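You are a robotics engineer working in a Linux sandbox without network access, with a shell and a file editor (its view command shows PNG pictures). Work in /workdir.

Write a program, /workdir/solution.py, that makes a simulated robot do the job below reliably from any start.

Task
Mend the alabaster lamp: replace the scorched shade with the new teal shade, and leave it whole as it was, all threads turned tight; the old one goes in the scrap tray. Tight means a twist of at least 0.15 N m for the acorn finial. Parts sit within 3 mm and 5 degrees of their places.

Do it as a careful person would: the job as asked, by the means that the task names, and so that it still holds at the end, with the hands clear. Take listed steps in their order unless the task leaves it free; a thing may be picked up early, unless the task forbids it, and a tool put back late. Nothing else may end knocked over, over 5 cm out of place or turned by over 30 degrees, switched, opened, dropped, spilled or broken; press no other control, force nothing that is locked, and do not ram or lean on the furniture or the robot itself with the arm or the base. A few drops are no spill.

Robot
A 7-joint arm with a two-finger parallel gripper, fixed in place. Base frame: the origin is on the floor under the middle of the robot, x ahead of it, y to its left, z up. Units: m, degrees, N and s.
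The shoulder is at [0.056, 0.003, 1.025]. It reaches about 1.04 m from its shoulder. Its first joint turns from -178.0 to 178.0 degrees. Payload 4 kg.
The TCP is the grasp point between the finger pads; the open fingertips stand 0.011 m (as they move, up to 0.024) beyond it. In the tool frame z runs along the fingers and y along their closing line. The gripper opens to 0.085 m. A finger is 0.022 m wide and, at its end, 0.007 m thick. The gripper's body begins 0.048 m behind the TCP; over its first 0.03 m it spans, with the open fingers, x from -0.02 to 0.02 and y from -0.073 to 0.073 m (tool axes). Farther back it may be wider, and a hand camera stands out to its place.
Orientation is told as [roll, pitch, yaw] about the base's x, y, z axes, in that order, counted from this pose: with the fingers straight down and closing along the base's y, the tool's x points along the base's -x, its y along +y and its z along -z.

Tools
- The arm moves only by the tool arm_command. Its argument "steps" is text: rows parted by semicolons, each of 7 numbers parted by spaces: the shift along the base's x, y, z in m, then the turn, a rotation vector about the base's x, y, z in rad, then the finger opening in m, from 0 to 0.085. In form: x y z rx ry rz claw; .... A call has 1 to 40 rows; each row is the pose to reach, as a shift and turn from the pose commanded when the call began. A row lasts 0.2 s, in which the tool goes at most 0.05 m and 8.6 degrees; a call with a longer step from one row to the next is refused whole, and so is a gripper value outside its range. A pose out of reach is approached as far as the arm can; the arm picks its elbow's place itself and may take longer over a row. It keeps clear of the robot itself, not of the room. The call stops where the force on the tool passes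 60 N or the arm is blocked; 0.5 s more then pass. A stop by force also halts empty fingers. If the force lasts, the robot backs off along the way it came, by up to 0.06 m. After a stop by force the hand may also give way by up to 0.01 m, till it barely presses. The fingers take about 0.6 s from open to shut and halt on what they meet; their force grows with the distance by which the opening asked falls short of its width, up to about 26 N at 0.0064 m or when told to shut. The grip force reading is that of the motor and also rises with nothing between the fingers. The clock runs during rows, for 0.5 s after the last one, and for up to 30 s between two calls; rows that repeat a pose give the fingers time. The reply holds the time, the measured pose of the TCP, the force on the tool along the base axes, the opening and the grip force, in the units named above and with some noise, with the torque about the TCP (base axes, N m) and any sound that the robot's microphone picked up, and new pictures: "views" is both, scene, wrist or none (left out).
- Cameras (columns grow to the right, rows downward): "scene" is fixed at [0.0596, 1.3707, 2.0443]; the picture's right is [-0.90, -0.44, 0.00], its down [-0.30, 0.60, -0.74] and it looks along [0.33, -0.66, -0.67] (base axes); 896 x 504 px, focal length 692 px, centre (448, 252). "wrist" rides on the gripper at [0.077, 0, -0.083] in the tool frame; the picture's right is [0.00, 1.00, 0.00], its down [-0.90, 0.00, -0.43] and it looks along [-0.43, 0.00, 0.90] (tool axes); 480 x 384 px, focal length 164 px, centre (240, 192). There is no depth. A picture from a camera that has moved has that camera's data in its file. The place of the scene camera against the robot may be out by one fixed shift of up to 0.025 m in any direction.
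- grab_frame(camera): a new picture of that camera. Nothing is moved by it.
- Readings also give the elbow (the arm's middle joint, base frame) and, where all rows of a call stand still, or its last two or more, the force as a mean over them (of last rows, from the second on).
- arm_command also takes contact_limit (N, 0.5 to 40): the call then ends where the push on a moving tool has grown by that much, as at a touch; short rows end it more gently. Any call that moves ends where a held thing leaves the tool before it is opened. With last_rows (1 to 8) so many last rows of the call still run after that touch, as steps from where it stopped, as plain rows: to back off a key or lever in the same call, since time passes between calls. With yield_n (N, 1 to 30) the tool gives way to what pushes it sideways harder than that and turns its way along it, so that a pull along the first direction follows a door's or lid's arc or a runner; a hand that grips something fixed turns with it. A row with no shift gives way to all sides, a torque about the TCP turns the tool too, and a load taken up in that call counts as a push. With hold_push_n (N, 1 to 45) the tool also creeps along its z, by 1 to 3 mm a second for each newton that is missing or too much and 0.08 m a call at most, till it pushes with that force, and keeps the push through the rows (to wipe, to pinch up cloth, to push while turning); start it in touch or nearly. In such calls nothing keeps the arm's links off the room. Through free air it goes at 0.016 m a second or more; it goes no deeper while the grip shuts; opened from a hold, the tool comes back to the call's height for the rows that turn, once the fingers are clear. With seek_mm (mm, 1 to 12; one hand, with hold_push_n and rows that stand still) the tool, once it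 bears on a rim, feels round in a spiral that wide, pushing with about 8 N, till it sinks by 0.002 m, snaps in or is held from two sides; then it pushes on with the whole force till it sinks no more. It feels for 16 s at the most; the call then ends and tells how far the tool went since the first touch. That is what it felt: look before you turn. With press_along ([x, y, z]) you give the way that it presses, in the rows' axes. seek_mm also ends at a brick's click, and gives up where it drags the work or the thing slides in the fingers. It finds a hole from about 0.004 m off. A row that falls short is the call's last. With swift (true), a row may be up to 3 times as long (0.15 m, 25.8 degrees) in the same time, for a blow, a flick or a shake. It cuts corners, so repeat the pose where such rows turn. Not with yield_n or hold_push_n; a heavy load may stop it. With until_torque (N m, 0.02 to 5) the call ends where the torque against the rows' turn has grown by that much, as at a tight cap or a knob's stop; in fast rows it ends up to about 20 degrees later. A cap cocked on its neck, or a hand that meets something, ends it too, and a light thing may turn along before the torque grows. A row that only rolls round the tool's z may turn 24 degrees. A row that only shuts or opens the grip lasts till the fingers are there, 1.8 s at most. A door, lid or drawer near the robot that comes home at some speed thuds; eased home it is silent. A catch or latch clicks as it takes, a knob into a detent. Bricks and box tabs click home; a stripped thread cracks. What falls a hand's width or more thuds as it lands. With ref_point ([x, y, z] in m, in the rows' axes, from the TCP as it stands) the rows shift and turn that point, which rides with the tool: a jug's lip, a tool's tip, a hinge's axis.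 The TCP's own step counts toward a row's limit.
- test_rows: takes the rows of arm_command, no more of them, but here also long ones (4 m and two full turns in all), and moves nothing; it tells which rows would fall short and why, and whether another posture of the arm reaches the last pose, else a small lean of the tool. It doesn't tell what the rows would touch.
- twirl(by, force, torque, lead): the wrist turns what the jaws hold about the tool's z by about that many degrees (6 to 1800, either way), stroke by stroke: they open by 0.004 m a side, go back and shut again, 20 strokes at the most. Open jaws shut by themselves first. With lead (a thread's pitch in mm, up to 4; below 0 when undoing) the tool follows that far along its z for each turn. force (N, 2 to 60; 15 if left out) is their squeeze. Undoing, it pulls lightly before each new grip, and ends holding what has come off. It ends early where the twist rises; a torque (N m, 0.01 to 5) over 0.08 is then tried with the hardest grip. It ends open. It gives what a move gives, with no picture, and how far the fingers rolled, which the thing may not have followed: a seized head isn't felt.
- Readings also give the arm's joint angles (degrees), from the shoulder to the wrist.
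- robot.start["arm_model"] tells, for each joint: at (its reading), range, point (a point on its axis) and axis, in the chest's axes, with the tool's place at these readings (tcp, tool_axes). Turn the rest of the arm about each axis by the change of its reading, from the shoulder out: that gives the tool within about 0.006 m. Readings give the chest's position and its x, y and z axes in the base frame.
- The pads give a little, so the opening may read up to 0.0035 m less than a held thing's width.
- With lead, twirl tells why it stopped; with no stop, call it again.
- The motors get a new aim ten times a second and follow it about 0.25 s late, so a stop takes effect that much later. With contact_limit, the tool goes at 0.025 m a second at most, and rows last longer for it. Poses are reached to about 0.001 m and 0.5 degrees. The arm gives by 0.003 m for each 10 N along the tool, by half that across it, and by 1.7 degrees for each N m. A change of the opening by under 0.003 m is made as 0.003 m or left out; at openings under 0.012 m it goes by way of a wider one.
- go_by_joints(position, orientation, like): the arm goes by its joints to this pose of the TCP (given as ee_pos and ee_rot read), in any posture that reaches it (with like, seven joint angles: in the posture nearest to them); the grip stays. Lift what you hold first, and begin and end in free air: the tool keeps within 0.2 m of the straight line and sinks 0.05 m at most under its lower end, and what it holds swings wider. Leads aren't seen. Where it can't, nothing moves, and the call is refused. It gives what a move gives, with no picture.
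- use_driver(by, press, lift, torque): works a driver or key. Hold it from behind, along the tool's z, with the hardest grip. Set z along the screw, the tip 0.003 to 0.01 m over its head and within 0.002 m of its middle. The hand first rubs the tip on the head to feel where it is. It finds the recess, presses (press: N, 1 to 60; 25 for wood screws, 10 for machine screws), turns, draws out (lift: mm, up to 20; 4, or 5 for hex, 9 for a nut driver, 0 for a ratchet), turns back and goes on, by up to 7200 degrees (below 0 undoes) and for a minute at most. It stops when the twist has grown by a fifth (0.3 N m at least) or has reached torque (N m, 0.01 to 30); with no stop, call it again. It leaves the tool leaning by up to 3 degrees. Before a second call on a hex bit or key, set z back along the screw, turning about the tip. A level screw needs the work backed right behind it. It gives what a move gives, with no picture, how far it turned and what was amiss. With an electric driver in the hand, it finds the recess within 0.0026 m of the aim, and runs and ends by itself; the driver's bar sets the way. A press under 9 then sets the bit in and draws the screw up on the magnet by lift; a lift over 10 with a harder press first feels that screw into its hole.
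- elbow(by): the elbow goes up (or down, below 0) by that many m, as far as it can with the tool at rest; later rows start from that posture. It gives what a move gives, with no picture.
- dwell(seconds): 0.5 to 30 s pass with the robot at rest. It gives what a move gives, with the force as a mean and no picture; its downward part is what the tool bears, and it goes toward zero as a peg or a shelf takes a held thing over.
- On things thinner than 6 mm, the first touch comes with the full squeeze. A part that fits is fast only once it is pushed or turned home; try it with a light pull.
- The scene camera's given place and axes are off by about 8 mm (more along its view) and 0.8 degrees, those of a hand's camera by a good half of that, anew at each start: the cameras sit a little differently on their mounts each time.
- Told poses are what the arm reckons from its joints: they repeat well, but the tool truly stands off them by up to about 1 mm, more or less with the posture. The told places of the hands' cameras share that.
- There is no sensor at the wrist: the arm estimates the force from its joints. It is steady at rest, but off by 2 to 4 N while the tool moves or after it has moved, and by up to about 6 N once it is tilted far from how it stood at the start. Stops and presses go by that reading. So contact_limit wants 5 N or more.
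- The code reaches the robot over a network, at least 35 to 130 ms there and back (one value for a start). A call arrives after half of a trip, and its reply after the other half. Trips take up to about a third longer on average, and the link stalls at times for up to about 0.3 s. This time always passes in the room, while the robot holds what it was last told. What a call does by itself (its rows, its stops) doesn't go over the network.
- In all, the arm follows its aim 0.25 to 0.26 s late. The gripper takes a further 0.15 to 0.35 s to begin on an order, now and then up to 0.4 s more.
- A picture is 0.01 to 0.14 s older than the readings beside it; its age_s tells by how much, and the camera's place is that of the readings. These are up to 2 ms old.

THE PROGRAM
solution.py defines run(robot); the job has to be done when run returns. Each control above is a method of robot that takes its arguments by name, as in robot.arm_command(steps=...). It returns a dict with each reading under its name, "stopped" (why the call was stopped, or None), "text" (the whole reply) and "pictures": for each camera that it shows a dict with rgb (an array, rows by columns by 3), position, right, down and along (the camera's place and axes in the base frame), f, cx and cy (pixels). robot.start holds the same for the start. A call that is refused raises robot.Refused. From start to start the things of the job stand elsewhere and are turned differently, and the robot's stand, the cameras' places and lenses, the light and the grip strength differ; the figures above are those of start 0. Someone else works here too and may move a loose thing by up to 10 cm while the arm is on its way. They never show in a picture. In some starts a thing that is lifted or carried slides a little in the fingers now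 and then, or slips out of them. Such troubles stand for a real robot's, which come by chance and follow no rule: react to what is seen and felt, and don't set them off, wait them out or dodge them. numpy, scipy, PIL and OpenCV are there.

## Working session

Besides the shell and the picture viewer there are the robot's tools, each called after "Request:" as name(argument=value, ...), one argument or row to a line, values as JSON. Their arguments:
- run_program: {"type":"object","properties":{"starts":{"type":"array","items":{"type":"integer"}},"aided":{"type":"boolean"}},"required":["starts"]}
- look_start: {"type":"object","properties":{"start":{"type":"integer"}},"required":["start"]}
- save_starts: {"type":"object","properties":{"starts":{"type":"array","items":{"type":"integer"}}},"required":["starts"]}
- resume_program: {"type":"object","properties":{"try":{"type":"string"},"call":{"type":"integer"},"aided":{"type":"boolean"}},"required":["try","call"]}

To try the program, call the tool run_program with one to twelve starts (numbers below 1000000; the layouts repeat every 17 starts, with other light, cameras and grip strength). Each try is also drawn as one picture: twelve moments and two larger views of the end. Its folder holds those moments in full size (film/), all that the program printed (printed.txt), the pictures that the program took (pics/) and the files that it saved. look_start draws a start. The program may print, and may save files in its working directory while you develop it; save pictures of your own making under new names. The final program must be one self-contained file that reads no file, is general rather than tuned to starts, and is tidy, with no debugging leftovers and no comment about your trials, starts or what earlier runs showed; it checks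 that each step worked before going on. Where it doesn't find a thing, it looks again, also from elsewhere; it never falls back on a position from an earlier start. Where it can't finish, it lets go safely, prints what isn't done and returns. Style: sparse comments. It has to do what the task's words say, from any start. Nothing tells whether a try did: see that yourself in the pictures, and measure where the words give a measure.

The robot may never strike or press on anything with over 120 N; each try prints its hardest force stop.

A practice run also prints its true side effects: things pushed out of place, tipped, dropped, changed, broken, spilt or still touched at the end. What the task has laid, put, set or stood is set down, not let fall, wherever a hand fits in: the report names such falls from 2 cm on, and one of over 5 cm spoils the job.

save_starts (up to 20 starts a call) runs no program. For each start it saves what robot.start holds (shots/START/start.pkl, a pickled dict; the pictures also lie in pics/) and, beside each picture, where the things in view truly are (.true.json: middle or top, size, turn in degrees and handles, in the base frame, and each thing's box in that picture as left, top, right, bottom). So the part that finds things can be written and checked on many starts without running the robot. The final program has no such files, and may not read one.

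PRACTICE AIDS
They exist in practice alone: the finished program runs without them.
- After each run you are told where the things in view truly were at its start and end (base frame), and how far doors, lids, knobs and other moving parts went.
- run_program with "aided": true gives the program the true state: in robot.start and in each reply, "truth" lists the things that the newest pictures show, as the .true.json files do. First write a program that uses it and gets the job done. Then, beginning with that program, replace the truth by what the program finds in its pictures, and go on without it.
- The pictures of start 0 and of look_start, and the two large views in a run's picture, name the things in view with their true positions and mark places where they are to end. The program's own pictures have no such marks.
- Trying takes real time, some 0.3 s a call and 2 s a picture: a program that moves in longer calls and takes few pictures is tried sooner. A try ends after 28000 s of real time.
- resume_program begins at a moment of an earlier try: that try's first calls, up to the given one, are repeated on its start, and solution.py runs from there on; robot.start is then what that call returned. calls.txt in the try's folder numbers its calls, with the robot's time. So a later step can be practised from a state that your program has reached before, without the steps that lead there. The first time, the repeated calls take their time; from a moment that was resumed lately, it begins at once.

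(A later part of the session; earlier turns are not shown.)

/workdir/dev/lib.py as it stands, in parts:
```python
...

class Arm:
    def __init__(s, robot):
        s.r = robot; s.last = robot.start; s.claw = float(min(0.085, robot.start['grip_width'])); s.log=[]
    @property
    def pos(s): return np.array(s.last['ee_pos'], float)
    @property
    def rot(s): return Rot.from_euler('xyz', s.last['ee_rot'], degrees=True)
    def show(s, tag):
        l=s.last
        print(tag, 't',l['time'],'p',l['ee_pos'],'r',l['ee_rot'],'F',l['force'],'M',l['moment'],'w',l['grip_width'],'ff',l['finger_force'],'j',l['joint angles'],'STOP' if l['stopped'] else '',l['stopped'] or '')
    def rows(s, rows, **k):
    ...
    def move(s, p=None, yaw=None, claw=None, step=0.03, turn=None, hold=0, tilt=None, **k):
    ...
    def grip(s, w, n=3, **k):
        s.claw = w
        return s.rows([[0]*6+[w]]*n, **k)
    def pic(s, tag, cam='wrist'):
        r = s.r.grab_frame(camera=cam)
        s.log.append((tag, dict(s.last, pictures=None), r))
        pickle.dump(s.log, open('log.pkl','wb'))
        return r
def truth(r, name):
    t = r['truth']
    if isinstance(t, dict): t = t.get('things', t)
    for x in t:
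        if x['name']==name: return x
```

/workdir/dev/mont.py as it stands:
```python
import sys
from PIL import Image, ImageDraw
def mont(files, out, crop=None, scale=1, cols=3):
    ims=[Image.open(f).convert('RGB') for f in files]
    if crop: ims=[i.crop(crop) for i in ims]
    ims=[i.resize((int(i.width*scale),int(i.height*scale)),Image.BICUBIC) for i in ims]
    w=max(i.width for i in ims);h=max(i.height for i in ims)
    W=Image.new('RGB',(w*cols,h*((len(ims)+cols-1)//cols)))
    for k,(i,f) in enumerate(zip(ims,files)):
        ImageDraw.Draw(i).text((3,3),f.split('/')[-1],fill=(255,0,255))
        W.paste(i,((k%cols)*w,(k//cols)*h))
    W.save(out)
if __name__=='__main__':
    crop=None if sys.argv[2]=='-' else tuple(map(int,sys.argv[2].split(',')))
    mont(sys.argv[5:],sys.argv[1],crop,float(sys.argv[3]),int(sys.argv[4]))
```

View /workdir/pics/a.png

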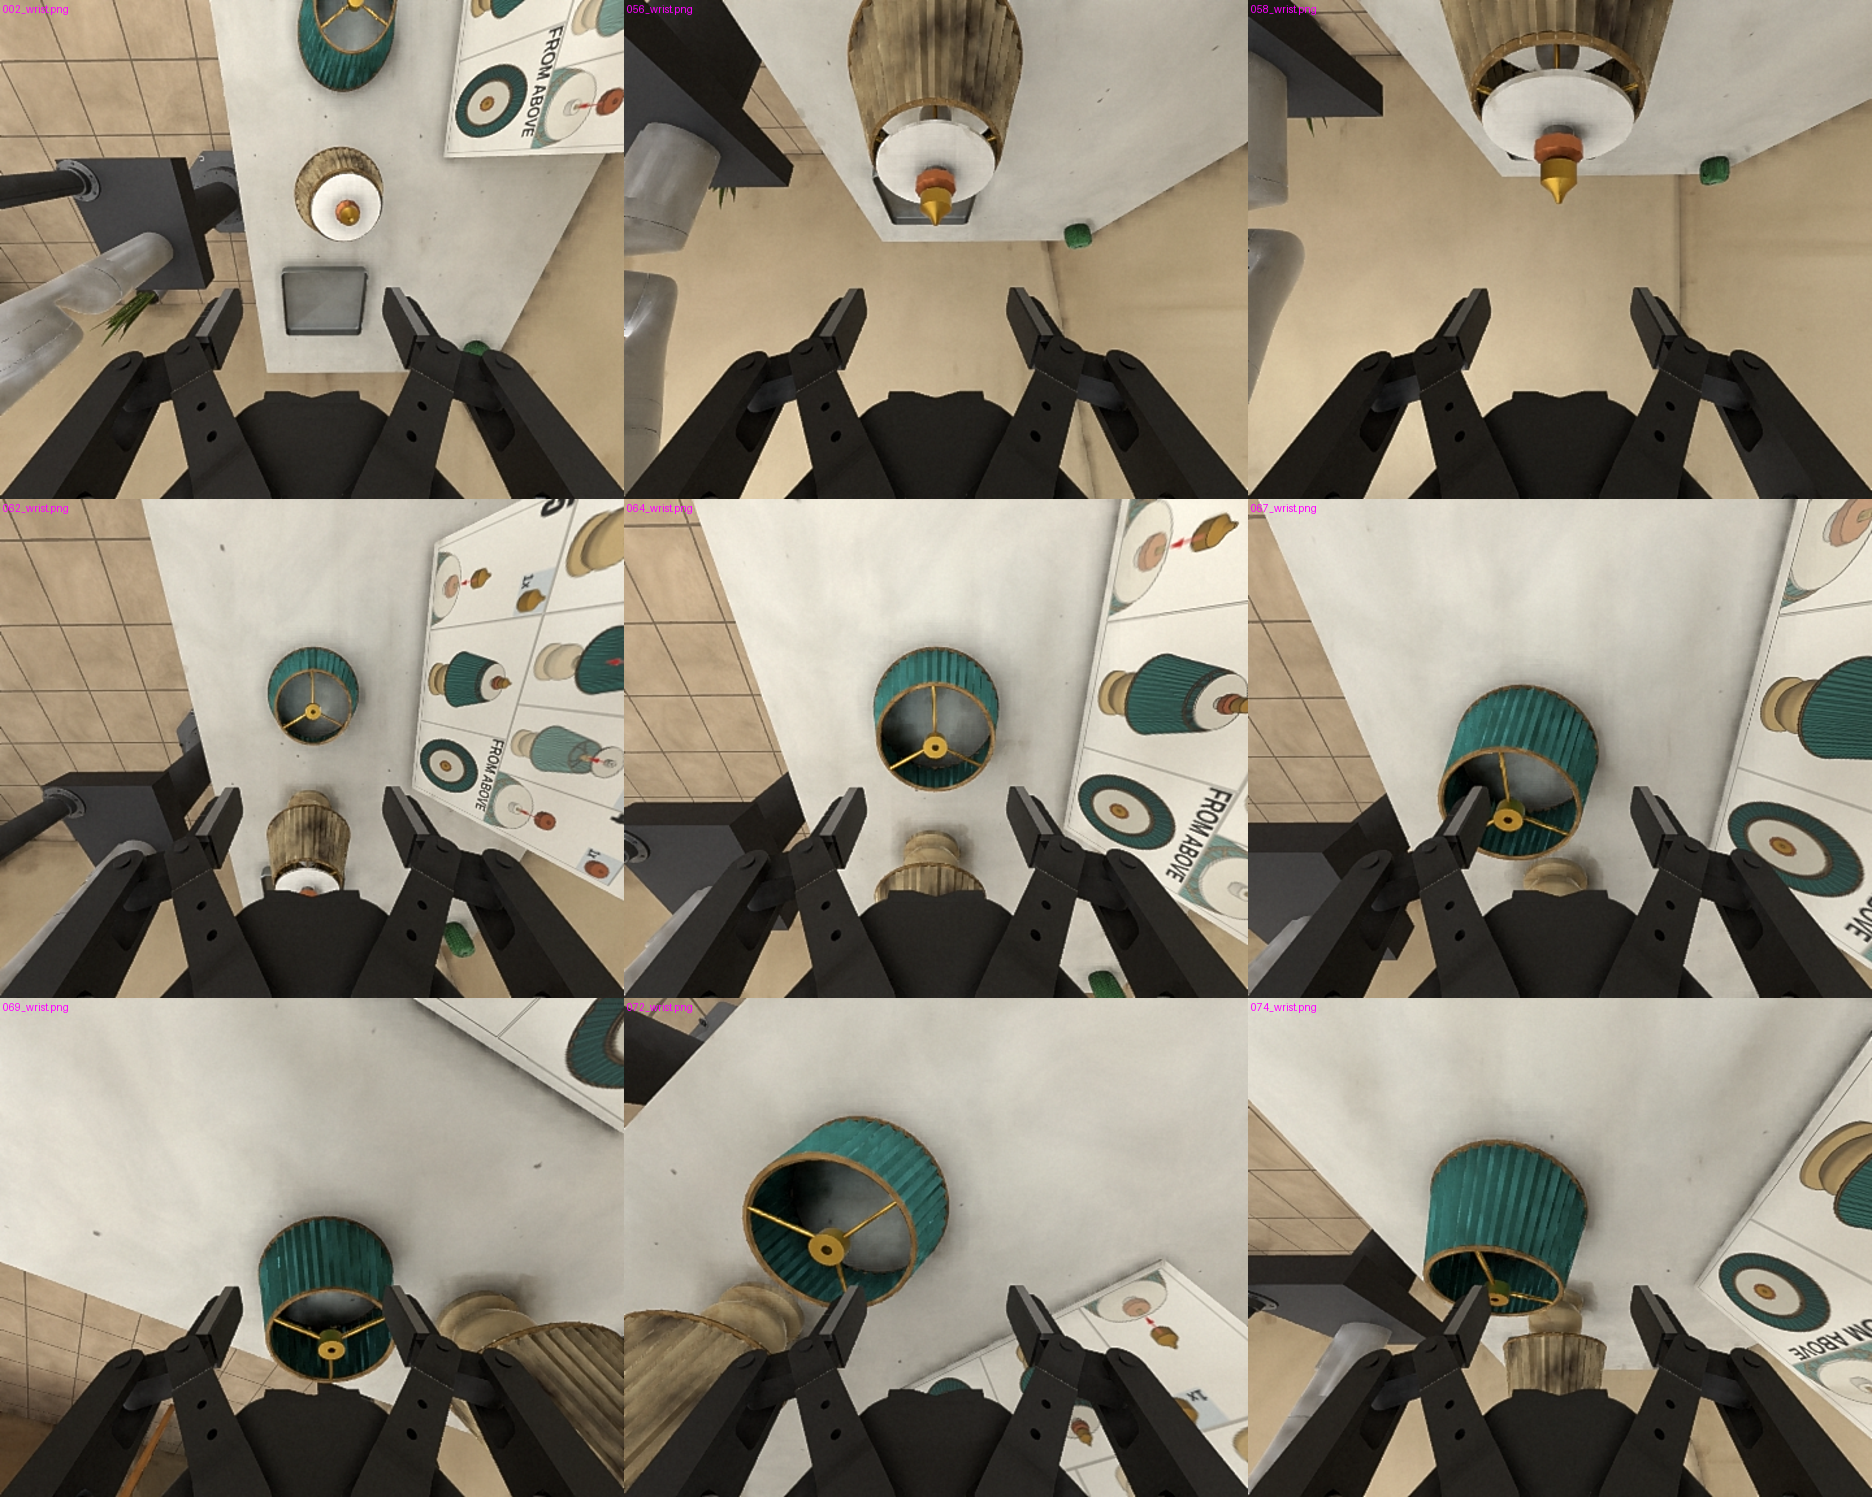

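```bash
cd /workdir; R=runs/003_start9; python3 - <<'EOF'
from PIL import Image
R='runs/003_start9/pics/'
W=Image.new('RGB',(1800,900))
W.paste(Image.open(R+'058_wrist.png').crop((165,15,315,165)).resize((900,900),Image.BICUBIC),(0,0))
W.paste(Image.open(R+'072_wrist.png').crop((85,100,235,250)).resize((900,900),Image.BICUBIC),(900,0))
W.save('pics/a.png')
EOF
```

```text
(no output)
```

View /workdir/pics/a.png

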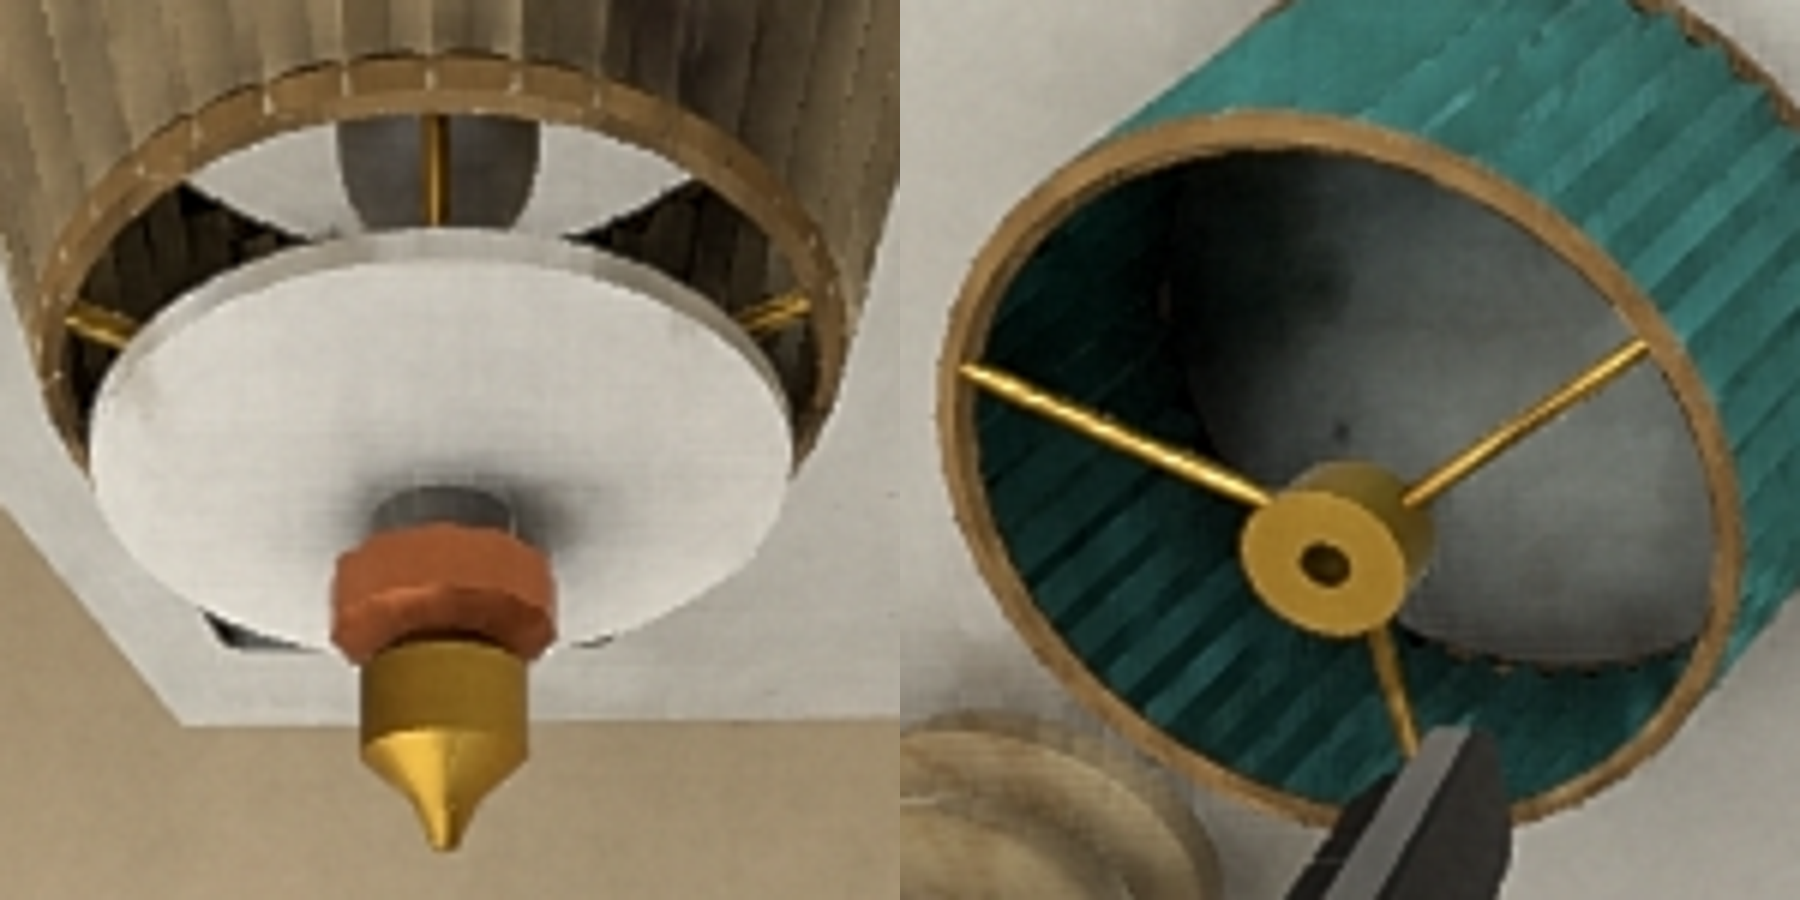

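```bash
cd /workdir; python3 - <<'EOF'
s=open('dev/lib.py').read()
s=s.replace("""        print(tag, 't',l['time'],'p',l['ee_pos'],'r',l['ee_rot'],'F',l['force'],'M',l['moment'],'w',l['grip_width'],'ff',l['finger_force'],'j',l['joint angles'],'STOP' if l['stopped'] else '',l['stopped'] or '')""",
"""        print(tag, l['time'],l['ee_pos'],l['ee_rot'],'F',l['force'],'Mz',l['moment'][2],'w',l['grip_width'],l['finger_force'],'j3,7',l['joint angles'][2],l['joint angles'][6],l['stopped'] or '', {k:v for k,v in l.items() if k not in STD} or '')""")
s=s.replace("class Arm:","STD={'stopped','text','time','ee_pos','ee_rot','force','moment','grip_width','finger_force','joint angles','elbow','chest position','chest axes','pictures','truth','mean force','arm_model'}\nclass Arm:")
s+='''
def tr(r, *names):
    out=[]
    for n in names:
        for x in r['truth']:
            if n in x['name'] and 'centre' in x: out.append(f"{n} {x['centre']} y{x['yaw']} t{x['tilt']}"); break
    print('    ', '; '.join(out))
'''
open('dev/lib.py','w').write(s)
EOF
cat dev/lib.py > solution.py; cat >> solution.py <<'EOF'
def run(robot):
    a = Arm(robot)
    L = np.array(truth(robot.start,'acorn finial')['centre'])
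    az = np.degrees(np.arctan2(L[1], L[0]-0.056))
    a.last = robot.go_by_joints(position=[L[0], L[1], 1.10], orientation=[0,0,-135], like=[az,15,0,75,0,90,45-az]); a.show('gbj')
    a.pic('over')
    a.move([L[0], L[1], 1.0], yaw=-135, claw=0.045); a.pic('pre')
    a.move([L[0], L[1], 0.9775], step=0.01); a.show('down')
    for i in range(6):
        a.last = robot.twirl(by=-720, lead=-1); a.show('twirl'); r=a.pic('t'); tr(r,'finial','rosette','base')
        if a.last['grip_width']<0.03: break
    print(a.last['text'])
EOF
```

```text
(no output)
```

Request:
run_program(
  starts=[9],
  aided=true,
)

```text
start 9: the program ran to its end; ended at 232 s after 13 calls; force stops 0; side effects: mend finial is still touched; picture: runs/004_start9/film.png
truly, at the start (base frame, m): new teal shade middle [0.531, 0.414, 0.792], turned -149.0 degrees; diffuser disc middle [0.52, 0.15, 0.936], turned -90.0 degrees; copper rosette middle [0.52, 0.15, 0.947], turned -90.0 degrees; acorn finial middle [0.52, 0.15, 0.967], turned -90.0 degrees; scorched shade middle [0.52, 0.151, 0.878], turned -90.0 degrees; scrap tray top [0.5, -0.17, 0.743], turned -90.0 degrees; pygmy bulb middle [0.52, 0.15, 0.859], turned -90.0 degrees; alabaster lamp base middle [0.52, 0.15, 0.85], turned -90.0 degrees
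truly, at the end (base frame, m): new teal shade middle [0.531, 0.414, 0.792], turned -149.0 degrees; diffuser disc middle [0.52, 0.15, 0.936], turned -90.0 degrees; copper rosette middle [0.52, 0.15, 0.947], turned -90.0 degrees; acorn finial middle [0.52, 0.149, 0.978], turned 90.0 degrees; scorched shade middle [0.52, 0.151, 0.878], turned -90.0 degrees; scrap tray top [0.5, -0.17, 0.743], turned -90.0 degrees; pygmy bulb middle [0.52, 0.15, 0.859], turned -90.0 degrees; alabaster lamp base middle [0.52, 0.15, 0.85], turned -90.0 degrees; scrap tray middle [0.5, -0.17, 0.755], turned -90.0 degrees; leaflet middle [0.822, 0.431, 0.873], turned -83.0 degrees
gbj 6.5 [0.5198, 0.1497, 1.1003] [-0.1, 0.0, -135.2] F [-1.8, -0.3, -0.7] Mz 0.05 w 0.0851 0.0 j3,7 0.1 27.0  
down 9.5 [0.52, 0.1497, 0.9771] [-0.1, -0.2, -134.7] F [-1.0, 0.6, 1.2] Mz -0.08 w 0.0452 0.1 j3,7 -0.7 27.2  {"joints allow a turn about the tool's z of": [250.0, -200.0]}
twirl 72.3 [0.5195, 0.1489, 0.9793] [0.2, 0.3, 45.4] F [-2.1, 1.5, 0.6] Mz -0.11 w 0.0384 0.1 j3,7 -70.7 173.0  {'fingers rolled': -720.0, 'strokes': 5}
     finial [0.52, 0.15, 0.969] y-91.0 t0; rosette [0.52, 0.15, 0.947] y-90.0 t0; base [0.52, 0.15, 0.85] y-90.0 t0
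twirl 141.8 [0.5191, 0.1487, 0.9811] [-0.8, 0.1, 45.1] F [-0.8, 0.9, 0.6] Mz -0.03 w 0.0384 0.0 j3,7 -68.3 173.5  {'fingers rolled': -720.0, 'strokes': 5}
     finial [0.52, 0.15, 0.971] y-90.0 t0; rosette [0.52, 0.15, 0.947] y-90.0 t0; base [0.52, 0.15, 0.85] y-90.0 t0
twirl 213.1 [0.5193, 0.149, 0.9823] [0.0, -0.6, 45.0] F [-1.4, 0.3, 0.1] Mz -0.1 w 0.0384 0.2 j3,7 -66.7 175.2  {'fingers rolled': -720.0, 'strokes': 5}
     finial [0.52, 0.15, 0.973] y-90.0 t0; rosette [0.52, 0.15, 0.947] y-90.0 t0; base [0.52, 0.15, 0.85] y-90.0 t0
twirl 232.2 [0.5194, 0.1482, 0.9874] [0.1, -0.7, 44.9] F [-0.7, 1.9, 1.5] Mz -0.04 w 0.0249 44.1 j3,7 -72.0 172.6 it has come off its thread and is still held {'fingers rolled': -180.0, 'strokes': 2}
     finial [0.52, 0.149, 0.978] y90.0 t2; rosette [0.52, 0.15, 0.947] y-90.0 t0; base [0.52, 0.15, 0.85] y-90.0 t0
time: 232.2
ee_pos: [0.5194, 0.1482, 0.9874]
ee_rot: [0.1, -0.7, 44.9]
force: [-0.7, 1.9, 1.5]
moment: [-0.18, -0.15, -0.04]
grip_width: 0.0249
finger_force: 44.1
joint angles: [-19.4, 44.3, -72.0, 82.4, 42.0, 82.4, 172.6]
elbow: [0.3299, -0.1051, 1.3301]
chest position: [-0.0001, 0.0, 1.0248]
chest axes: [[1.0, 0.0, 0.0], [0.0, 1.0, 0.0], [0.0, 0.0, 1.0]]
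fingers rolled: -180.0
strokes: 2
stopped: it has come off its thread and is still held
```

```bash
cd /workdir; R=$(ls -d runs/* | tail -1); head -12 $R/printed.txt | cut -c1-250
```

```text
gbj 6.5 [0.5198, 0.1497, 1.1003] [-0.1, 0.0, -135.2] F [-1.8, -0.3, -0.7] Mz 0.05 w 0.0851 0.0 j3,7 0.1 27.0  
down 9.5 [0.52, 0.1497, 0.9771] [-0.1, -0.2, -134.7] F [-1.0, 0.6, 1.2] Mz -0.08 w 0.0452 0.1 j3,7 -0.7 27.2  {"joints allow a turn about the tool's z of": [250.0, -200.0]}
twirl 72.3 [0.5195, 0.1489, 0.9793] [0.2, 0.3, 45.4] F [-2.1, 1.5, 0.6] Mz -0.11 w 0.0384 0.1 j3,7 -70.7 173.0  {'fingers rolled': -720.0, 'strokes': 5}
     finial [0.52, 0.15, 0.969] y-91.0 t0; rosette [0.52, 0.15, 0.947] y-90.0 t0; base [0.52, 0.15, 0.85] y-90.0 t0
twirl 141.8 [0.5191, 0.1487, 0.9811] [-0.8, 0.1, 45.1] F [-0.8, 0.9, 0.6] Mz -0.03 w 0.0384 0.0 j3,7 -68.3 173.5  {'fingers rolled': -720.0, 'strokes': 5}
     finial [0.52, 0.15, 0.971] y-90.0 t0; rosette [0.52, 0.15, 0.947] y-90.0 t0; base [0.52, 0.15, 0.85] y-90.0 t0
twirl 213.1 [0.5193, 0.149, 0.9823] [0.0, -0.6, 45.0] F [-1.4, 0.3, 0.1] Mz -0.1 w 0.0384 0.2 j3,7 -66.7 175.2  {'fingers rolled': -720.0, 'strokes': 5}
     finial [0.52, 0.15, 0.973] y-90.0 t0; rosette [0.52, 0.15, 0.947] y-90.0 t0; base [0.52, 0.15, 0.85] y-90.0 t0
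twirl 232.2 [0.5194, 0.1482, 0.9874] [0.1, -0.7, 44.9] F [-0.7, 1.9, 1.5] Mz -0.04 w 0.0249 44.1 j3,7 -72.0 172.6 it has come off its thread and is still held {'fingers rolled': -180.0, 'strokes': 2}
     finial [0.52, 0.149, 0.978] y90.0 t2; rosette [0.52, 0.15, 0.947] y-90.0 t0; base [0.52, 0.15, 0.85] y-90.0 t0
time: 232.2
ee_pos: [0.5194, 0.1482, 0.9874]
```

```bash
cd /workdir; cat >> dev/lib.py <<'EOF'
def posture(a, p, yaw):
    az = np.degrees(np.arctan2(p[1], p[0]-0.056))
    j7 = (180-az+yaw+180)%360-180
    a.last = a.r.go_by_joints(position=list(map(float,p)), orientation=[0,0,yaw], like=[az,25,0,75,0,80,j7]); a.show('gbj')
def down(a, z, lim=6, step=0.002):
    p=a.pos; p[2]=z
    a.move(p, step=step, contact_limit=lim); a.show('down')
EOF
cat dev/lib.py > solution.py; cat >> solution.py <<'EOF'
def run(robot):
    a = Arm(robot); a.claw=0.0
    L = np.array([0.52,0.15]); Y=-90
    a.move(a.pos+[0,0,0.05], step=0.01); a.pic('fin_lift')
    posture(a,[*L,1.05],Y); r=a.pic('fin_over'); tr(r,'finial')
    PF=L+[0.17,-0.10]; PR=L+[0.17,-0.19]; PD=L+[0.19,-0.31]
    a.move([*PF,1.05],Y); a.move([*PF,0.78],Y); a.pic('fin_hover')
    down(a,0.755); r=a.pic('fin_down'); tr(r,'finial')
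    a.grip(0.045); a.move([*PF,0.80],Y); r=a.pic('fin_parked'); tr(r,'finial')
    for w in (0.045,0.025,0.0):
        a.move([*PF,0.82],Y); a.move([*PR,0.82],Y,claw=w); a.move([*PR,0.775],Y); down(a,0.75,step=0.001); a.last=robot.dwell(seconds=0.5); a.show('dwell')
        a.move([*PR,0.80],Y)
    a.move([*PR,1.02],Y,claw=0.05); a.move([*L,1.02],Y); a.pic('ros_over'); a.move([*L,0.995],Y); a.pic('ros_pre')
    a.move([*L,0.942+0.0235],Y,step=0.01); a.show('at ros'); a.pic('ros_at'); a.grip(0.0); a.show('grip'); a.pic('ros_grip')
    a.move([*L,1.01],Y,step=0.005); a.show('lift'); r=a.pic('ros_lift'); tr(r,'rosette','disc','base')
    a.move([*L,1.03],Y); a.move([*PR,1.03],Y); a.move([*PR,0.775],Y); down(a,0.755); a.grip(0.05); a.move([*PR,0.80],Y); r=a.pic('ros_parked'); tr(r,'rosette')
    a.move([*PR,1.02],Y,claw=0.04); a.move([*L,1.02],Y); a.pic('disc_over'); a.move([*L,0.995],Y); a.pic('disc_pre')
    a.move([*L,0.935+0.0235],Y,step=0.01); a.show('at disc'); a.pic('disc_at'); a.grip(0.0); a.show('grip'); a.pic('disc_grip')
    a.move([*L,1.01],Y,step=0.005); a.show('lift'); r=a.pic('disc_lift'); tr(r,'disc','scorched','base')
    a.move([*L,1.03],Y); a.move([*PD,1.03],Y); a.move([*PD,0.78],Y); down(a,0.755); a.grip(0.04); a.move([*PD,0.80],Y); r=a.pic('disc_parked'); tr(r,'disc')
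    a.move([*PD,0.87],Y); a.pic('disc_parked2')
    a.move([*PD,1.02],Y,claw=0.04); a.move([*L,1.02],Y); a.pic('old_over'); a.move([*L,0.995],Y); a.pic('old_pre'); a.pic('old','scene')
EOF
```

```text
(no output)
```

Request:
resume_program(
  try="004_start9",
  call=13,
  aided=true,
)

```text
start 9: the program ran to its end; ended at 339 s after 74 calls; force stops 0; side effects: none; picture: runs/005_start9/film.png
truly, at the start (base frame, m): new teal shade middle [0.531, 0.414, 0.792], turned -149.0 degrees; diffuser disc middle [0.52, 0.15, 0.936], turned -90.0 degrees; copper rosette middle [0.52, 0.15, 0.947], turned -90.0 degrees; acorn finial middle [0.52, 0.15, 0.967], turned -90.0 degrees; scorched shade middle [0.52, 0.151, 0.878], turned -90.0 degrees; scrap tray top [0.5, -0.17, 0.743], turned -90.0 degrees; pygmy bulb middle [0.52, 0.15, 0.859], turned -90.0 degrees; alabaster lamp base middle [0.52, 0.15, 0.85], turned -90.0 degrees
truly, at the end (base frame, m): new teal shade middle [0.531, 0.414, 0.792], turned -149.0 degrees; diffuser disc middle [0.712, -0.161, 0.746], turned -90.0 degrees; copper rosette middle [0.691, -0.039, 0.745], turned -90.0 degrees; acorn finial middle [0.69, 0.05, 0.755], turned -45.0 degrees; scorched shade middle [0.52, 0.151, 0.878], turned -90.0 degrees; scrap tray top [0.5, -0.17, 0.743], turned -90.0 degrees; pygmy bulb middle [0.52, 0.15, 0.859], turned -90.0 degrees; alabaster lamp base middle [0.52, 0.15, 0.85], turned -90.0 degrees; scrap tray middle [0.5, -0.17, 0.755], turned -90.0 degrees; leaflet middle [0.822, 0.431, 0.873], turned -83.0 degrees
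w lies on the row's line, as far along as the tool got"}
dwell 278.8 [0.6904, -0.0407, 0.764] [-0.1, 0.1, -90.4] F [-0.5, 1.4, -0.4] Mz -0.05 w 0.0 33.4 j3,7 -4.2 91.0  
at ros 286.5 [0.5199, 0.1505, 0.9656] [-0.1, 0.0, -89.9] F [-0.1, -1.7, 0.5] Mz -0.11 w 0.0496 0.1 j3,7 -7.8 68.8  {"joints allow a turn about the tool's z of": [300.0, -150.0]}
grip 288.7 [0.5199, 0.1504, 0.9658] [-0.1, 0.0, -89.9] F [-0.1, -1.9, 0.8] Mz -0.1 w 0.0312 43.6 j3,7 -7.8 68.8  {"joints allow a turn about the tool's z of": [300.0, -150.0]}
lift 291.2 [0.52, 0.1497, 1.0107] [0.0, 0.1, -89.9] F [-1.6, 0.8, -1.1] Mz -0.19 w 0.0312 43.8 j3,7 -8.2 69.2  {"joints allow a turn about the tool's z of": [300.0, -150.0]}
     rosette [0.52, 0.15, 0.992] y-90.0 t0; disc [0.52, 0.15, 0.936] y-90.0 t0; base [0.52, 0.15, 0.85] y-90.0 t0
down 299.4 [0.6903, -0.0394, 0.764] [0.1, 0.0, -90.2] F [0.1, -0.2, 1.1] Mz -0.06 w 0.0312 43.5 j3,7 -4.3 90.9 stopped in row 9: the force on the tool changed by as much as was asked; the commanded pose now lies on the row's line, as far along as the tool got {"joints allow a turn about the tool's z of": [300.0, -110.0], 'stopped in row 9': "the force on the tool changed by as much as was asked; the commanded pose now lies on the row's line, as far along as the tool got"}
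     rosette [0.691, -0.039, 0.745] y-90.0 t0
at disc 309.1 [0.52, 0.1501, 0.9587] [0.1, 0.0, -89.8] F [-1.3, 0.5, 0.9] Mz -0.02 w 0.0405 0.0 j3,7 -7.9 68.8  {"joints allow a turn about the tool's z of": [300.0, -150.0]}
grip 310.8 [0.5202, 0.1497, 0.959] [0.2, -0.3, -89.9] F [-0.9, 0.5, 1.0] Mz -0.14 w 0.0203 43.9 j3,7 -7.8 68.4  {"joints allow a turn about the tool's z of": [300.0, -150.0]}
lift 313.9 [0.5197, 0.1498, 1.01] [0.1, 0.2, -89.8] F [-1.0, 1.1, -1.9] Mz -0.09 w 0.0203 44.0 j3,7 -8.3 69.2  {"joints allow a turn about the tool's z of": [300.0, -150.0]}
     disc [0.52, 0.151, 0.987] y-90.0 t1; scorched [0.52, 0.151, 0.878] y-90.0 t0; base [0.52, 0.15, 0.85] y-90.0 t0
down 328.0 [0.7126, -0.1606, 0.7697] [-0.1, -0.2, -89.9] F [-0.6, -0.4, 0.0] Mz -0.18 w 0.0203 43.8 j3,7 80.0 130.7 stopped in row 9: the force on the tool changed by as much as was asked; the commanded pose now lies on the row's line, as far along as the tool got {"joints allow a turn about the tool's z of": [300.0, -40.0], 'stopped in row 9': "the force on the tool changed by as much as was asked; the commanded pose now lies on the row's line, as far along as the tool got"}
     disc [0.712, -0.161, 0.746] y-90.0 t0
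```

```bash
cd /workdir; R=$(ls -d runs/* | tail -1); echo $R; head -14 $R/printed.txt | cut -c1-200;  python3 dev/mont.py pics/a.png 160,130,320,290 2.3 5 $(ls $R/pics/*wrist.png | tail -20)
```

```text
runs/005_start9
gbj 240.1 [0.5203, 0.1502, 1.0501] [0.0, 0.0, -89.8] F [-1.2, 1.8, -0.7] Mz -0.05 w 0.0249 43.5 j3,7 -1.5 71.8  
     finial [0.521, 0.151, 1.04] y-45.0 t1
down 247.8 [0.6903, 0.0498, 0.7641] [-0.1, -0.1, -90.1] F [0.4, -0.3, 0.7] Mz 0.0 w 0.0249 43.9 j3,7 -0.1 85.3 stopped in row 12: the force on the tool changed by as much as was asked; the commanded p
     finial [0.691, 0.051, 0.756] y-45.0 t1
     finial [0.69, 0.05, 0.755] y-45.0 t0
down 257.8 [0.6897, -0.0401, 0.7621] [0.1, 0.2, -90.0] F [-0.8, 0.4, 0.2] Mz 0.01 w 0.0452 0.4 j3,7 -1.7 92.9 stopped in row 17: the force on the tool changed by as much as was asked; the commanded po
dwell 258.9 [0.6898, -0.0401, 0.7622] [0.2, 0.2, -90.0] F [-0.7, 0.4, 0.1] Mz 0.02 w 0.0452 0.2 j3,7 -1.7 92.9  
down 267.7 [0.6899, -0.0406, 0.764] [0.2, -0.2, -90.4] F [-0.6, -0.8, 0.2] Mz -0.17 w 0.0253 0.7 j3,7 -2.8 91.5 stopped in row 17: the force on the tool changed by as much as was asked; the commanded 
dwell 268.8 [0.6901, -0.0406, 0.7641] [0.3, -0.2, -90.4] F [-0.4, -0.8, -0.3] Mz -0.18 w 0.0253 0.2 j3,7 -2.8 91.5  
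down 277.7 [0.6902, -0.0408, 0.764] [-0.1, 0.1, -90.4] F [-0.8, 1.4, -0.2] Mz -0.05 w 0.0 33.9 j3,7 -4.2 91.0 stopped in row 17: the force on the tool changed by as much as was asked; the commanded po
dwell 278.8 [0.6904, -0.0407, 0.764] [-0.1, 0.1, -90.4] F [-0.5, 1.4, -0.4] Mz -0.05 w 0.0 33.4 j3,7 -4.2 91.0  
at ros 286.5 [0.5199, 0.1505, 0.9656] [-0.1, 0.0, -89.9] F [-0.1, -1.7, 0.5] Mz -0.11 w 0.0496 0.1 j3,7 -7.8 68.8  {"joints allow a turn about the tool's z of": [300.0, -150.0]}
grip 288.7 [0.5199, 0.1504, 0.9658] [-0.1, 0.0, -89.9] F [-0.1, -1.9, 0.8] Mz -0.1 w 0.0312 43.6 j3,7 -7.8 68.8  {"joints allow a turn about the tool's z of": [300.0, -150.0]}
lift 291.2 [0.52, 0.1497, 1.0107] [0.0, 0.1, -89.9] F [-1.6, 0.8, -1.1] Mz -0.19 w 0.0312 43.8 j3,7 -8.2 69.2  {"joints allow a turn about the tool's z of": [300.0, -150.0]}
```

View /workdir/pics/a.png

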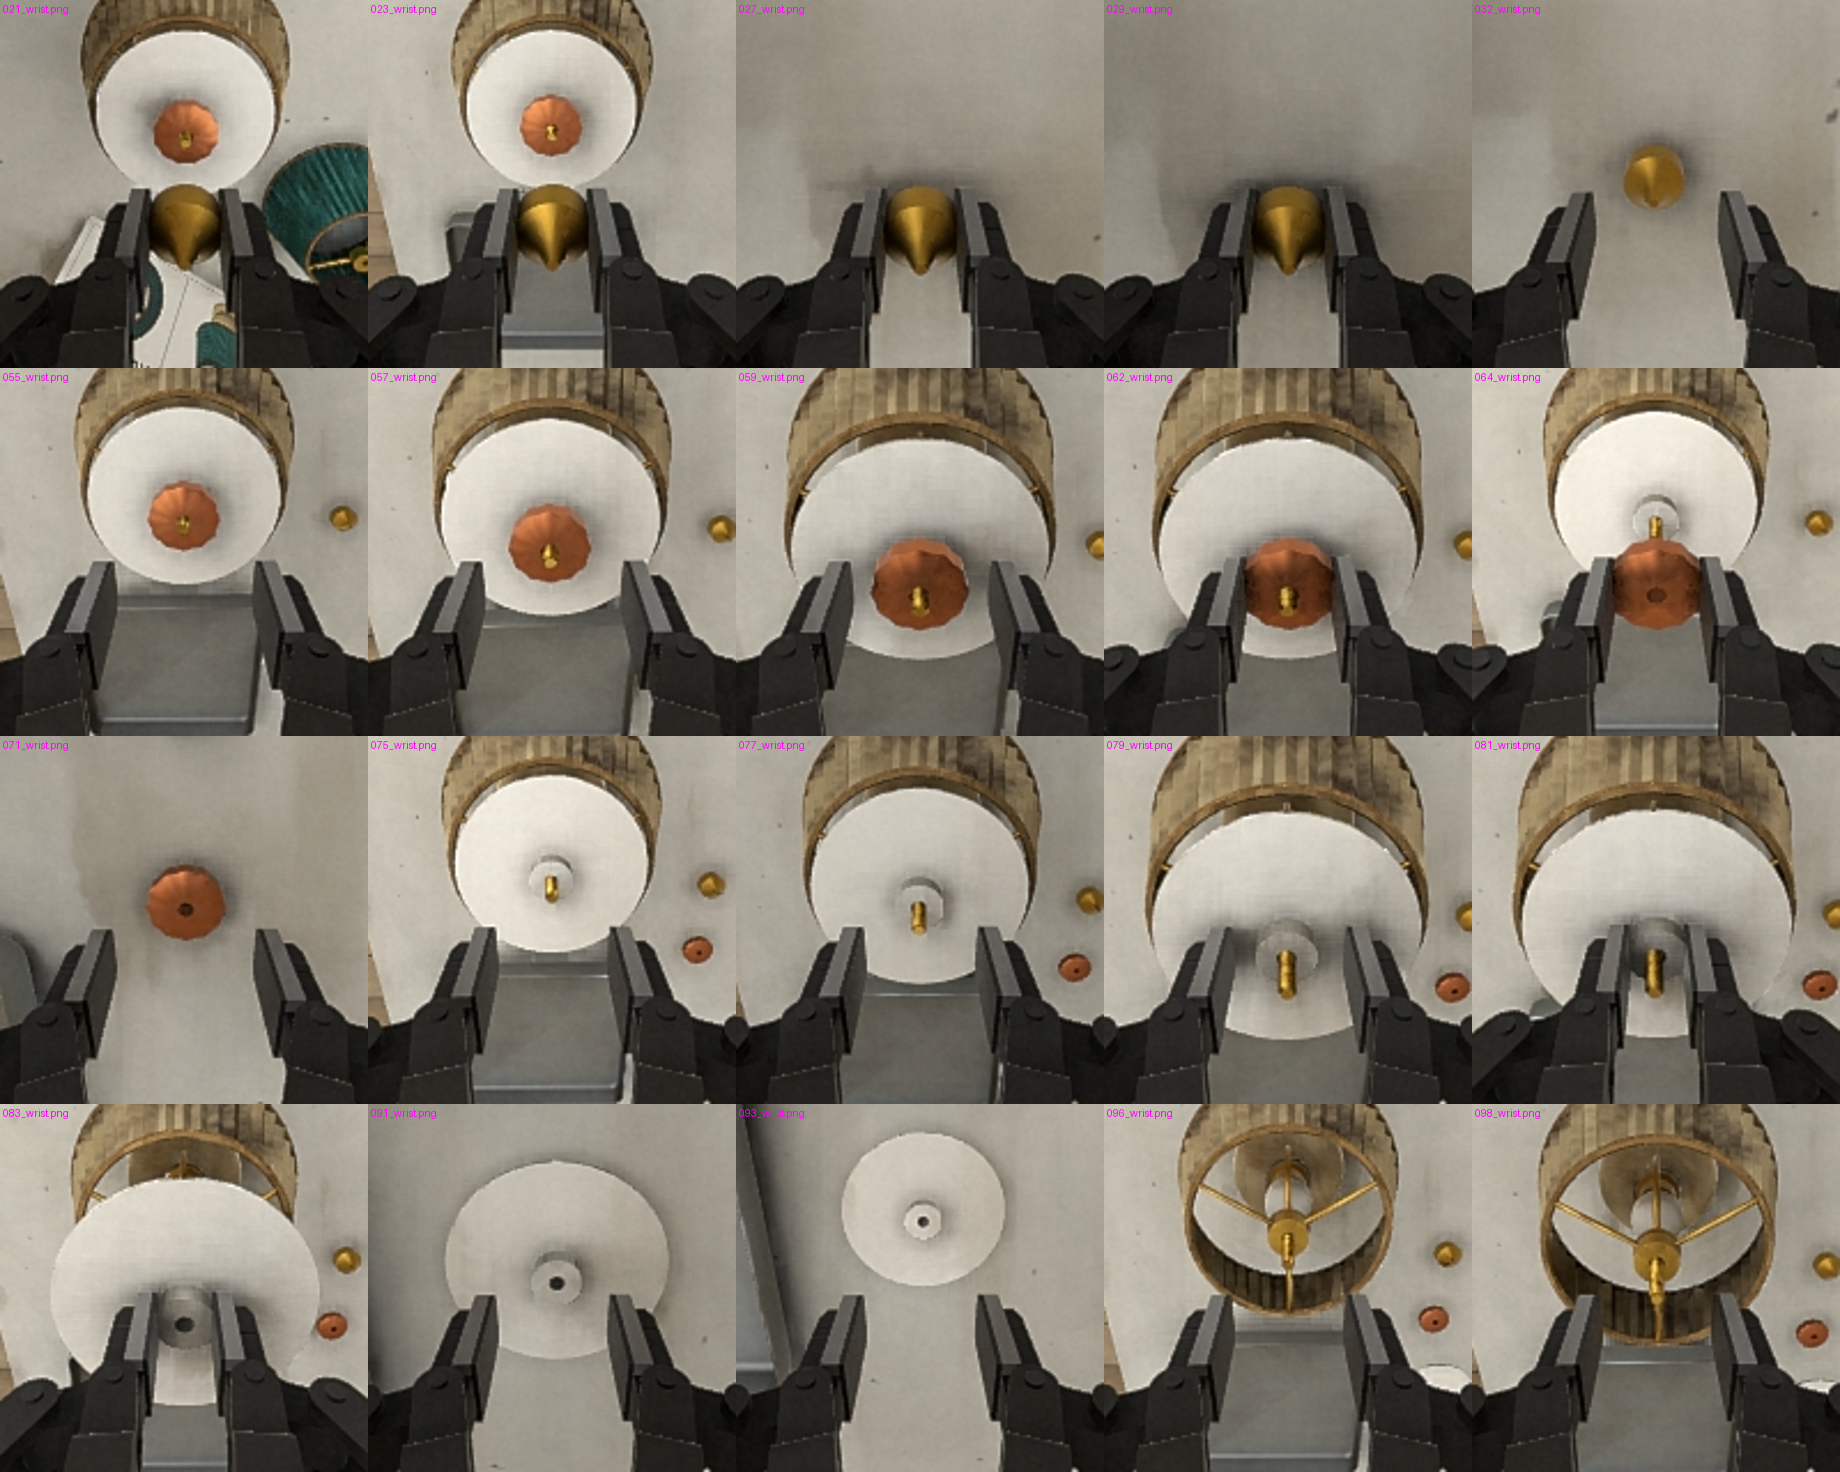

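```bash
cd /workdir; python3 - <<'EOF'
import pickle,numpy as np
from scipy.spatial.transform import Rotation as Rot
m=pickle.load(open('shots/0/start.pkl','rb'))['arm_model']
P=np.array(m['point']);A=np.array(m['axis'])
print('upper',np.linalg.norm(P[3]-P[1]),'fore',np.linalg.norm(P[5]-P[3]),'hand',np.linalg.norm(np.array(m['tcp'])-P[5]))
def fk(q):
    d=np.radians(np.array(q)-m['at']); p=np.array(m['tcp']); R=np.array(m['tool_axes'])
    for i in range(6,-1,-1):
        r=Rot.from_rotvec(A[i]/np.linalg.norm(A[i])*d[i]); p=P[i]+r.apply(p-P[i]); R=r.apply(R)
    return p+[0,0,1.0248],R
for j4 in (2,10,15,20,25,30):
  out=[]
  for j2 in (50,55,60,65,70,75,80):
    p,R=fk([0,j2,0,j4,0,180-j2-j4,0]); out.append(f'({np.hypot(p[0]-0.06,p[1]):.3f},{p[2]:.3f})')
  print(j4,out)
print(p,R)
EOF
cat dev/lib.py > solution.py; cat >> solution.py <<'EOF'
def run(robot):
    a = Arm(robot)
    L = np.array([0.52,0.15]); Y=-90
    a.move([*L,0.96],Y,claw=0.032); down(a,0.93,step=0.001); a.pic('old_at')
    a.move(a.pos+[0,0,0.003]); a.grip(0.0); a.show('grip'); a.pic('old_grip')
    a.move([*L,1.0],Y,step=0.005); a.show('lift'); r=a.pic('old_lift'); tr(r,'scorched','base')
    a.move([*L,1.10],Y,step=0.01); a.show('lift'); r=a.pic('old_lift'); tr(r,'scorched','base')
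    T=L+[-0.02,-0.32]
    a.move([*T,1.10],Y); a.move([*T,0.885],Y); r=a.pic('old_tray');tr(r,'scorched'); down(a,0.85); a.grip(0.035); a.move([*T,0.92],Y); r=a.pic('old_set'); tr(r,'scorched')
    a.move([*T,1.03],Y); a.move([*L,1.03],Y); a.pic('stud')
    a.move([*L,1.0],Y,claw=0.03); a.pic('stud')
    a.move([*L,1.0],Y-90); a.pic('stud'); a.pic('stud','scene')
    a.move([L[0]+0.02,L[1],1.0],Y-90,tilt=-30); a.pic('stud')
    a.move([*L,1.0],Y); a.move([*L,0.976],Y,step=0.01);  a.pic('stud'); a.grip(0.0); a.show('stud'); a.grip(0.03); a.move([*L,1.03],Y)
EOF
```

```text
upper 0.4208877403774075 fore 0.3144526673443874 hand 0.3095000646203487
2 ['(0.570,1.179)', '(0.608,1.128)', '(0.642,1.073)', '(0.671,1.016)', '(0.694,0.956)', '(0.713,0.895)', '(0.726,0.832)']
10 ['(0.595,1.143)', '(0.630,1.090)', '(0.660,1.033)', '(0.685,0.975)', '(0.705,0.914)', '(0.720,0.852)', '(0.729,0.788)']
15 ['(0.607,1.119)', '(0.640,1.064)', '(0.668,1.007)', '(0.691,0.948)', '(0.709,0.887)', '(0.721,0.824)', '(0.728,0.761)']
20 ['(0.618,1.093)', '(0.648,1.038)', '(0.674,0.980)', '(0.695,0.921)', '(0.710,0.859)', '(0.720,0.797)', '(0.724,0.734)']
25 ['(0.626,1.067)', '(0.654,1.011)', '(0.678,0.953)', '(0.696,0.893)', '(0.709,0.832)', '(0.716,0.770)', '(0.718,0.707)']
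30 ['(0.632,1.040)', '(0.658,0.984)', '(0.679,0.926)', '(0.695,0.866)', '(0.705,0.805)', '(0.710,0.743)', '(0.710,0.681)']
[0.76989864 0.00121196 0.68087799] [[ 1.00000272e+00 -8.91896964e-05 -4.65356878e-05]
 [-8.97101905e-05 -1.00000349e+00 -9.18088429e-06]
 [-4.95246948e-05  1.01053004e-05 -1.00000092e+00]]
```

Request:
resume_program(
  try="005_start9",
  call=74,
  aided=true,
)

```text
start 9: the program ran to its end; ended at 367 s after 33 calls; force stops 0; side effects: none; picture: runs/006_start9/film.png
truly, at the start (base frame, m): new teal shade middle [0.531, 0.414, 0.792], turned -149.0 degrees; diffuser disc middle [0.52, 0.15, 0.936], turned -90.0 degrees; copper rosette middle [0.52, 0.15, 0.947], turned -90.0 degrees; acorn finial middle [0.52, 0.15, 0.967], turned -90.0 degrees; scorched shade middle [0.52, 0.151, 0.878], turned -90.0 degrees; scrap tray top [0.5, -0.17, 0.743], turned -90.0 degrees; pygmy bulb middle [0.52, 0.15, 0.859], turned -90.0 degrees; alabaster lamp base middle [0.52, 0.15, 0.85], turned -90.0 degrees
truly, at the end (base frame, m): new teal shade middle [0.531, 0.414, 0.792], turned -149.0 degrees; diffuser disc middle [0.502, -0.171, 0.75], turned 32.0 degrees; copper rosette middle [0.7, -0.142, 0.745], turned -104.0 degrees; acorn finial middle [0.69, 0.051, 0.755], turned -45.0 degrees; scorched shade middle [0.52, 0.151, 0.878], turned -94.0 degrees; scrap tray top [0.5, -0.17, 0.743], turned -90.0 degrees; pygmy bulb middle [0.52, 0.15, 0.859], turned -90.0 degrees; alabaster lamp base middle [0.52, 0.15, 0.85], turned -90.0 degrees; scrap tray middle [0.5, -0.17, 0.755], turned -90.0 degrees
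down 326.1 [0.5201, 0.1496, 0.9563] [-0.2, 0.2, -90.0] F [-1.9, 0.4, 0.9] Mz 0.02 w 0.0325 0.0 j3,7 -10.3 67.7 stopped in row 8: the force on the tool changed by as much as was asked; the commanded pose now lies on the row's line, as far along as the tool got {"joints allow a turn about the tool's z of": [300.0, -150.0], 'stopped in row 8': "the force on the tool changed by as much as was asked; the commanded pose now lies on the row's line, as far along as the tool got"}
grip 329.6 [0.5202, 0.151, 0.959] [-0.1, 0.2, -90.0] F [-1.6, -0.2, -1.3] Mz -0.14 w 0.0217 44.3 j3,7 -10.4 67.6  {"joints allow a turn about the tool's z of": [300.0, -150.0]}
lift 332.0 [0.5202, 0.1491, 1.0003] [-0.1, 0.2, -90.0] F [-1.0, -0.6, -1.6] Mz -0.14 w 0.0217 43.9 j3,7 -10.7 68.2  {"joints allow a turn about the tool's z of": [300.0, -150.0]}
     scorched [0.52, 0.151, 0.878] y-94.0 t0; base [0.52, 0.15, 0.85] y-90.0 t0
lift 334.7 [0.5197, 0.1502, 1.1] [0.2, -0.2, -90.0] F [-2.2, -0.7, -1.3] Mz 0.0 w 0.0217 43.4 j3,7 -11.0 68.4  {"joints allow a turn about the tool's z of": [290.0, -140.0]}
     scorched [0.52, 0.151, 0.878] y-94.0 t0; base [0.52, 0.15, 0.85] y-90.0 t0
     scorched [0.52, 0.151, 0.878] y-94.0 t0
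down 344.3 [0.5007, -0.1695, 0.8508] [-0.2, 0.0, -89.9] F [-1.7, -0.4, 0.8] Mz -0.15 w 0.0217 43.2 j3,7 -2.8 109.3  {"joints allow a turn about the tool's z of": [340.0, -120.0]}
     scorched [0.52, 0.151, 0.878] y-94.0 t0
stud 363.8 [0.5196, 0.1505, 0.9763] [-0.3, 0.1, -90.0] F [-0.6, 1.3, 1.6] Mz 0.03 w 0.0055 42.4 j3,7 -33.2 57.5  {"joints allow a turn about the tool's z of": [300.0, -150.0]}
```

```bash
cd /workdir; R=$(ls -d runs/* | tail -1); echo $R; head -3 $R/printed.txt | cut -c1-120;  python3 dev/mont.py pics/a.png 160,130,320,290 2.8 4 $(ls $R/pics/*wrist.png | tail -11)
```

```text
runs/006_start9
down 326.1 [0.5201, 0.1496, 0.9563] [-0.2, 0.2, -90.0] F [-1.9, 0.4, 0.9] Mz 0.02 w 0.0325 0.0 j3,7 -10.3 67.7 stopped i
grip 329.6 [0.5202, 0.151, 0.959] [-0.1, 0.2, -90.0] F [-1.6, -0.2, -1.3] Mz -0.14 w 0.0217 44.3 j3,7 -10.4 67.6  {"join
lift 332.0 [0.5202, 0.1491, 1.0003] [-0.1, 0.2, -90.0] F [-1.0, -0.6, -1.6] Mz -0.14 w 0.0217 43.9 j3,7 -10.7 68.2  {"jo
```

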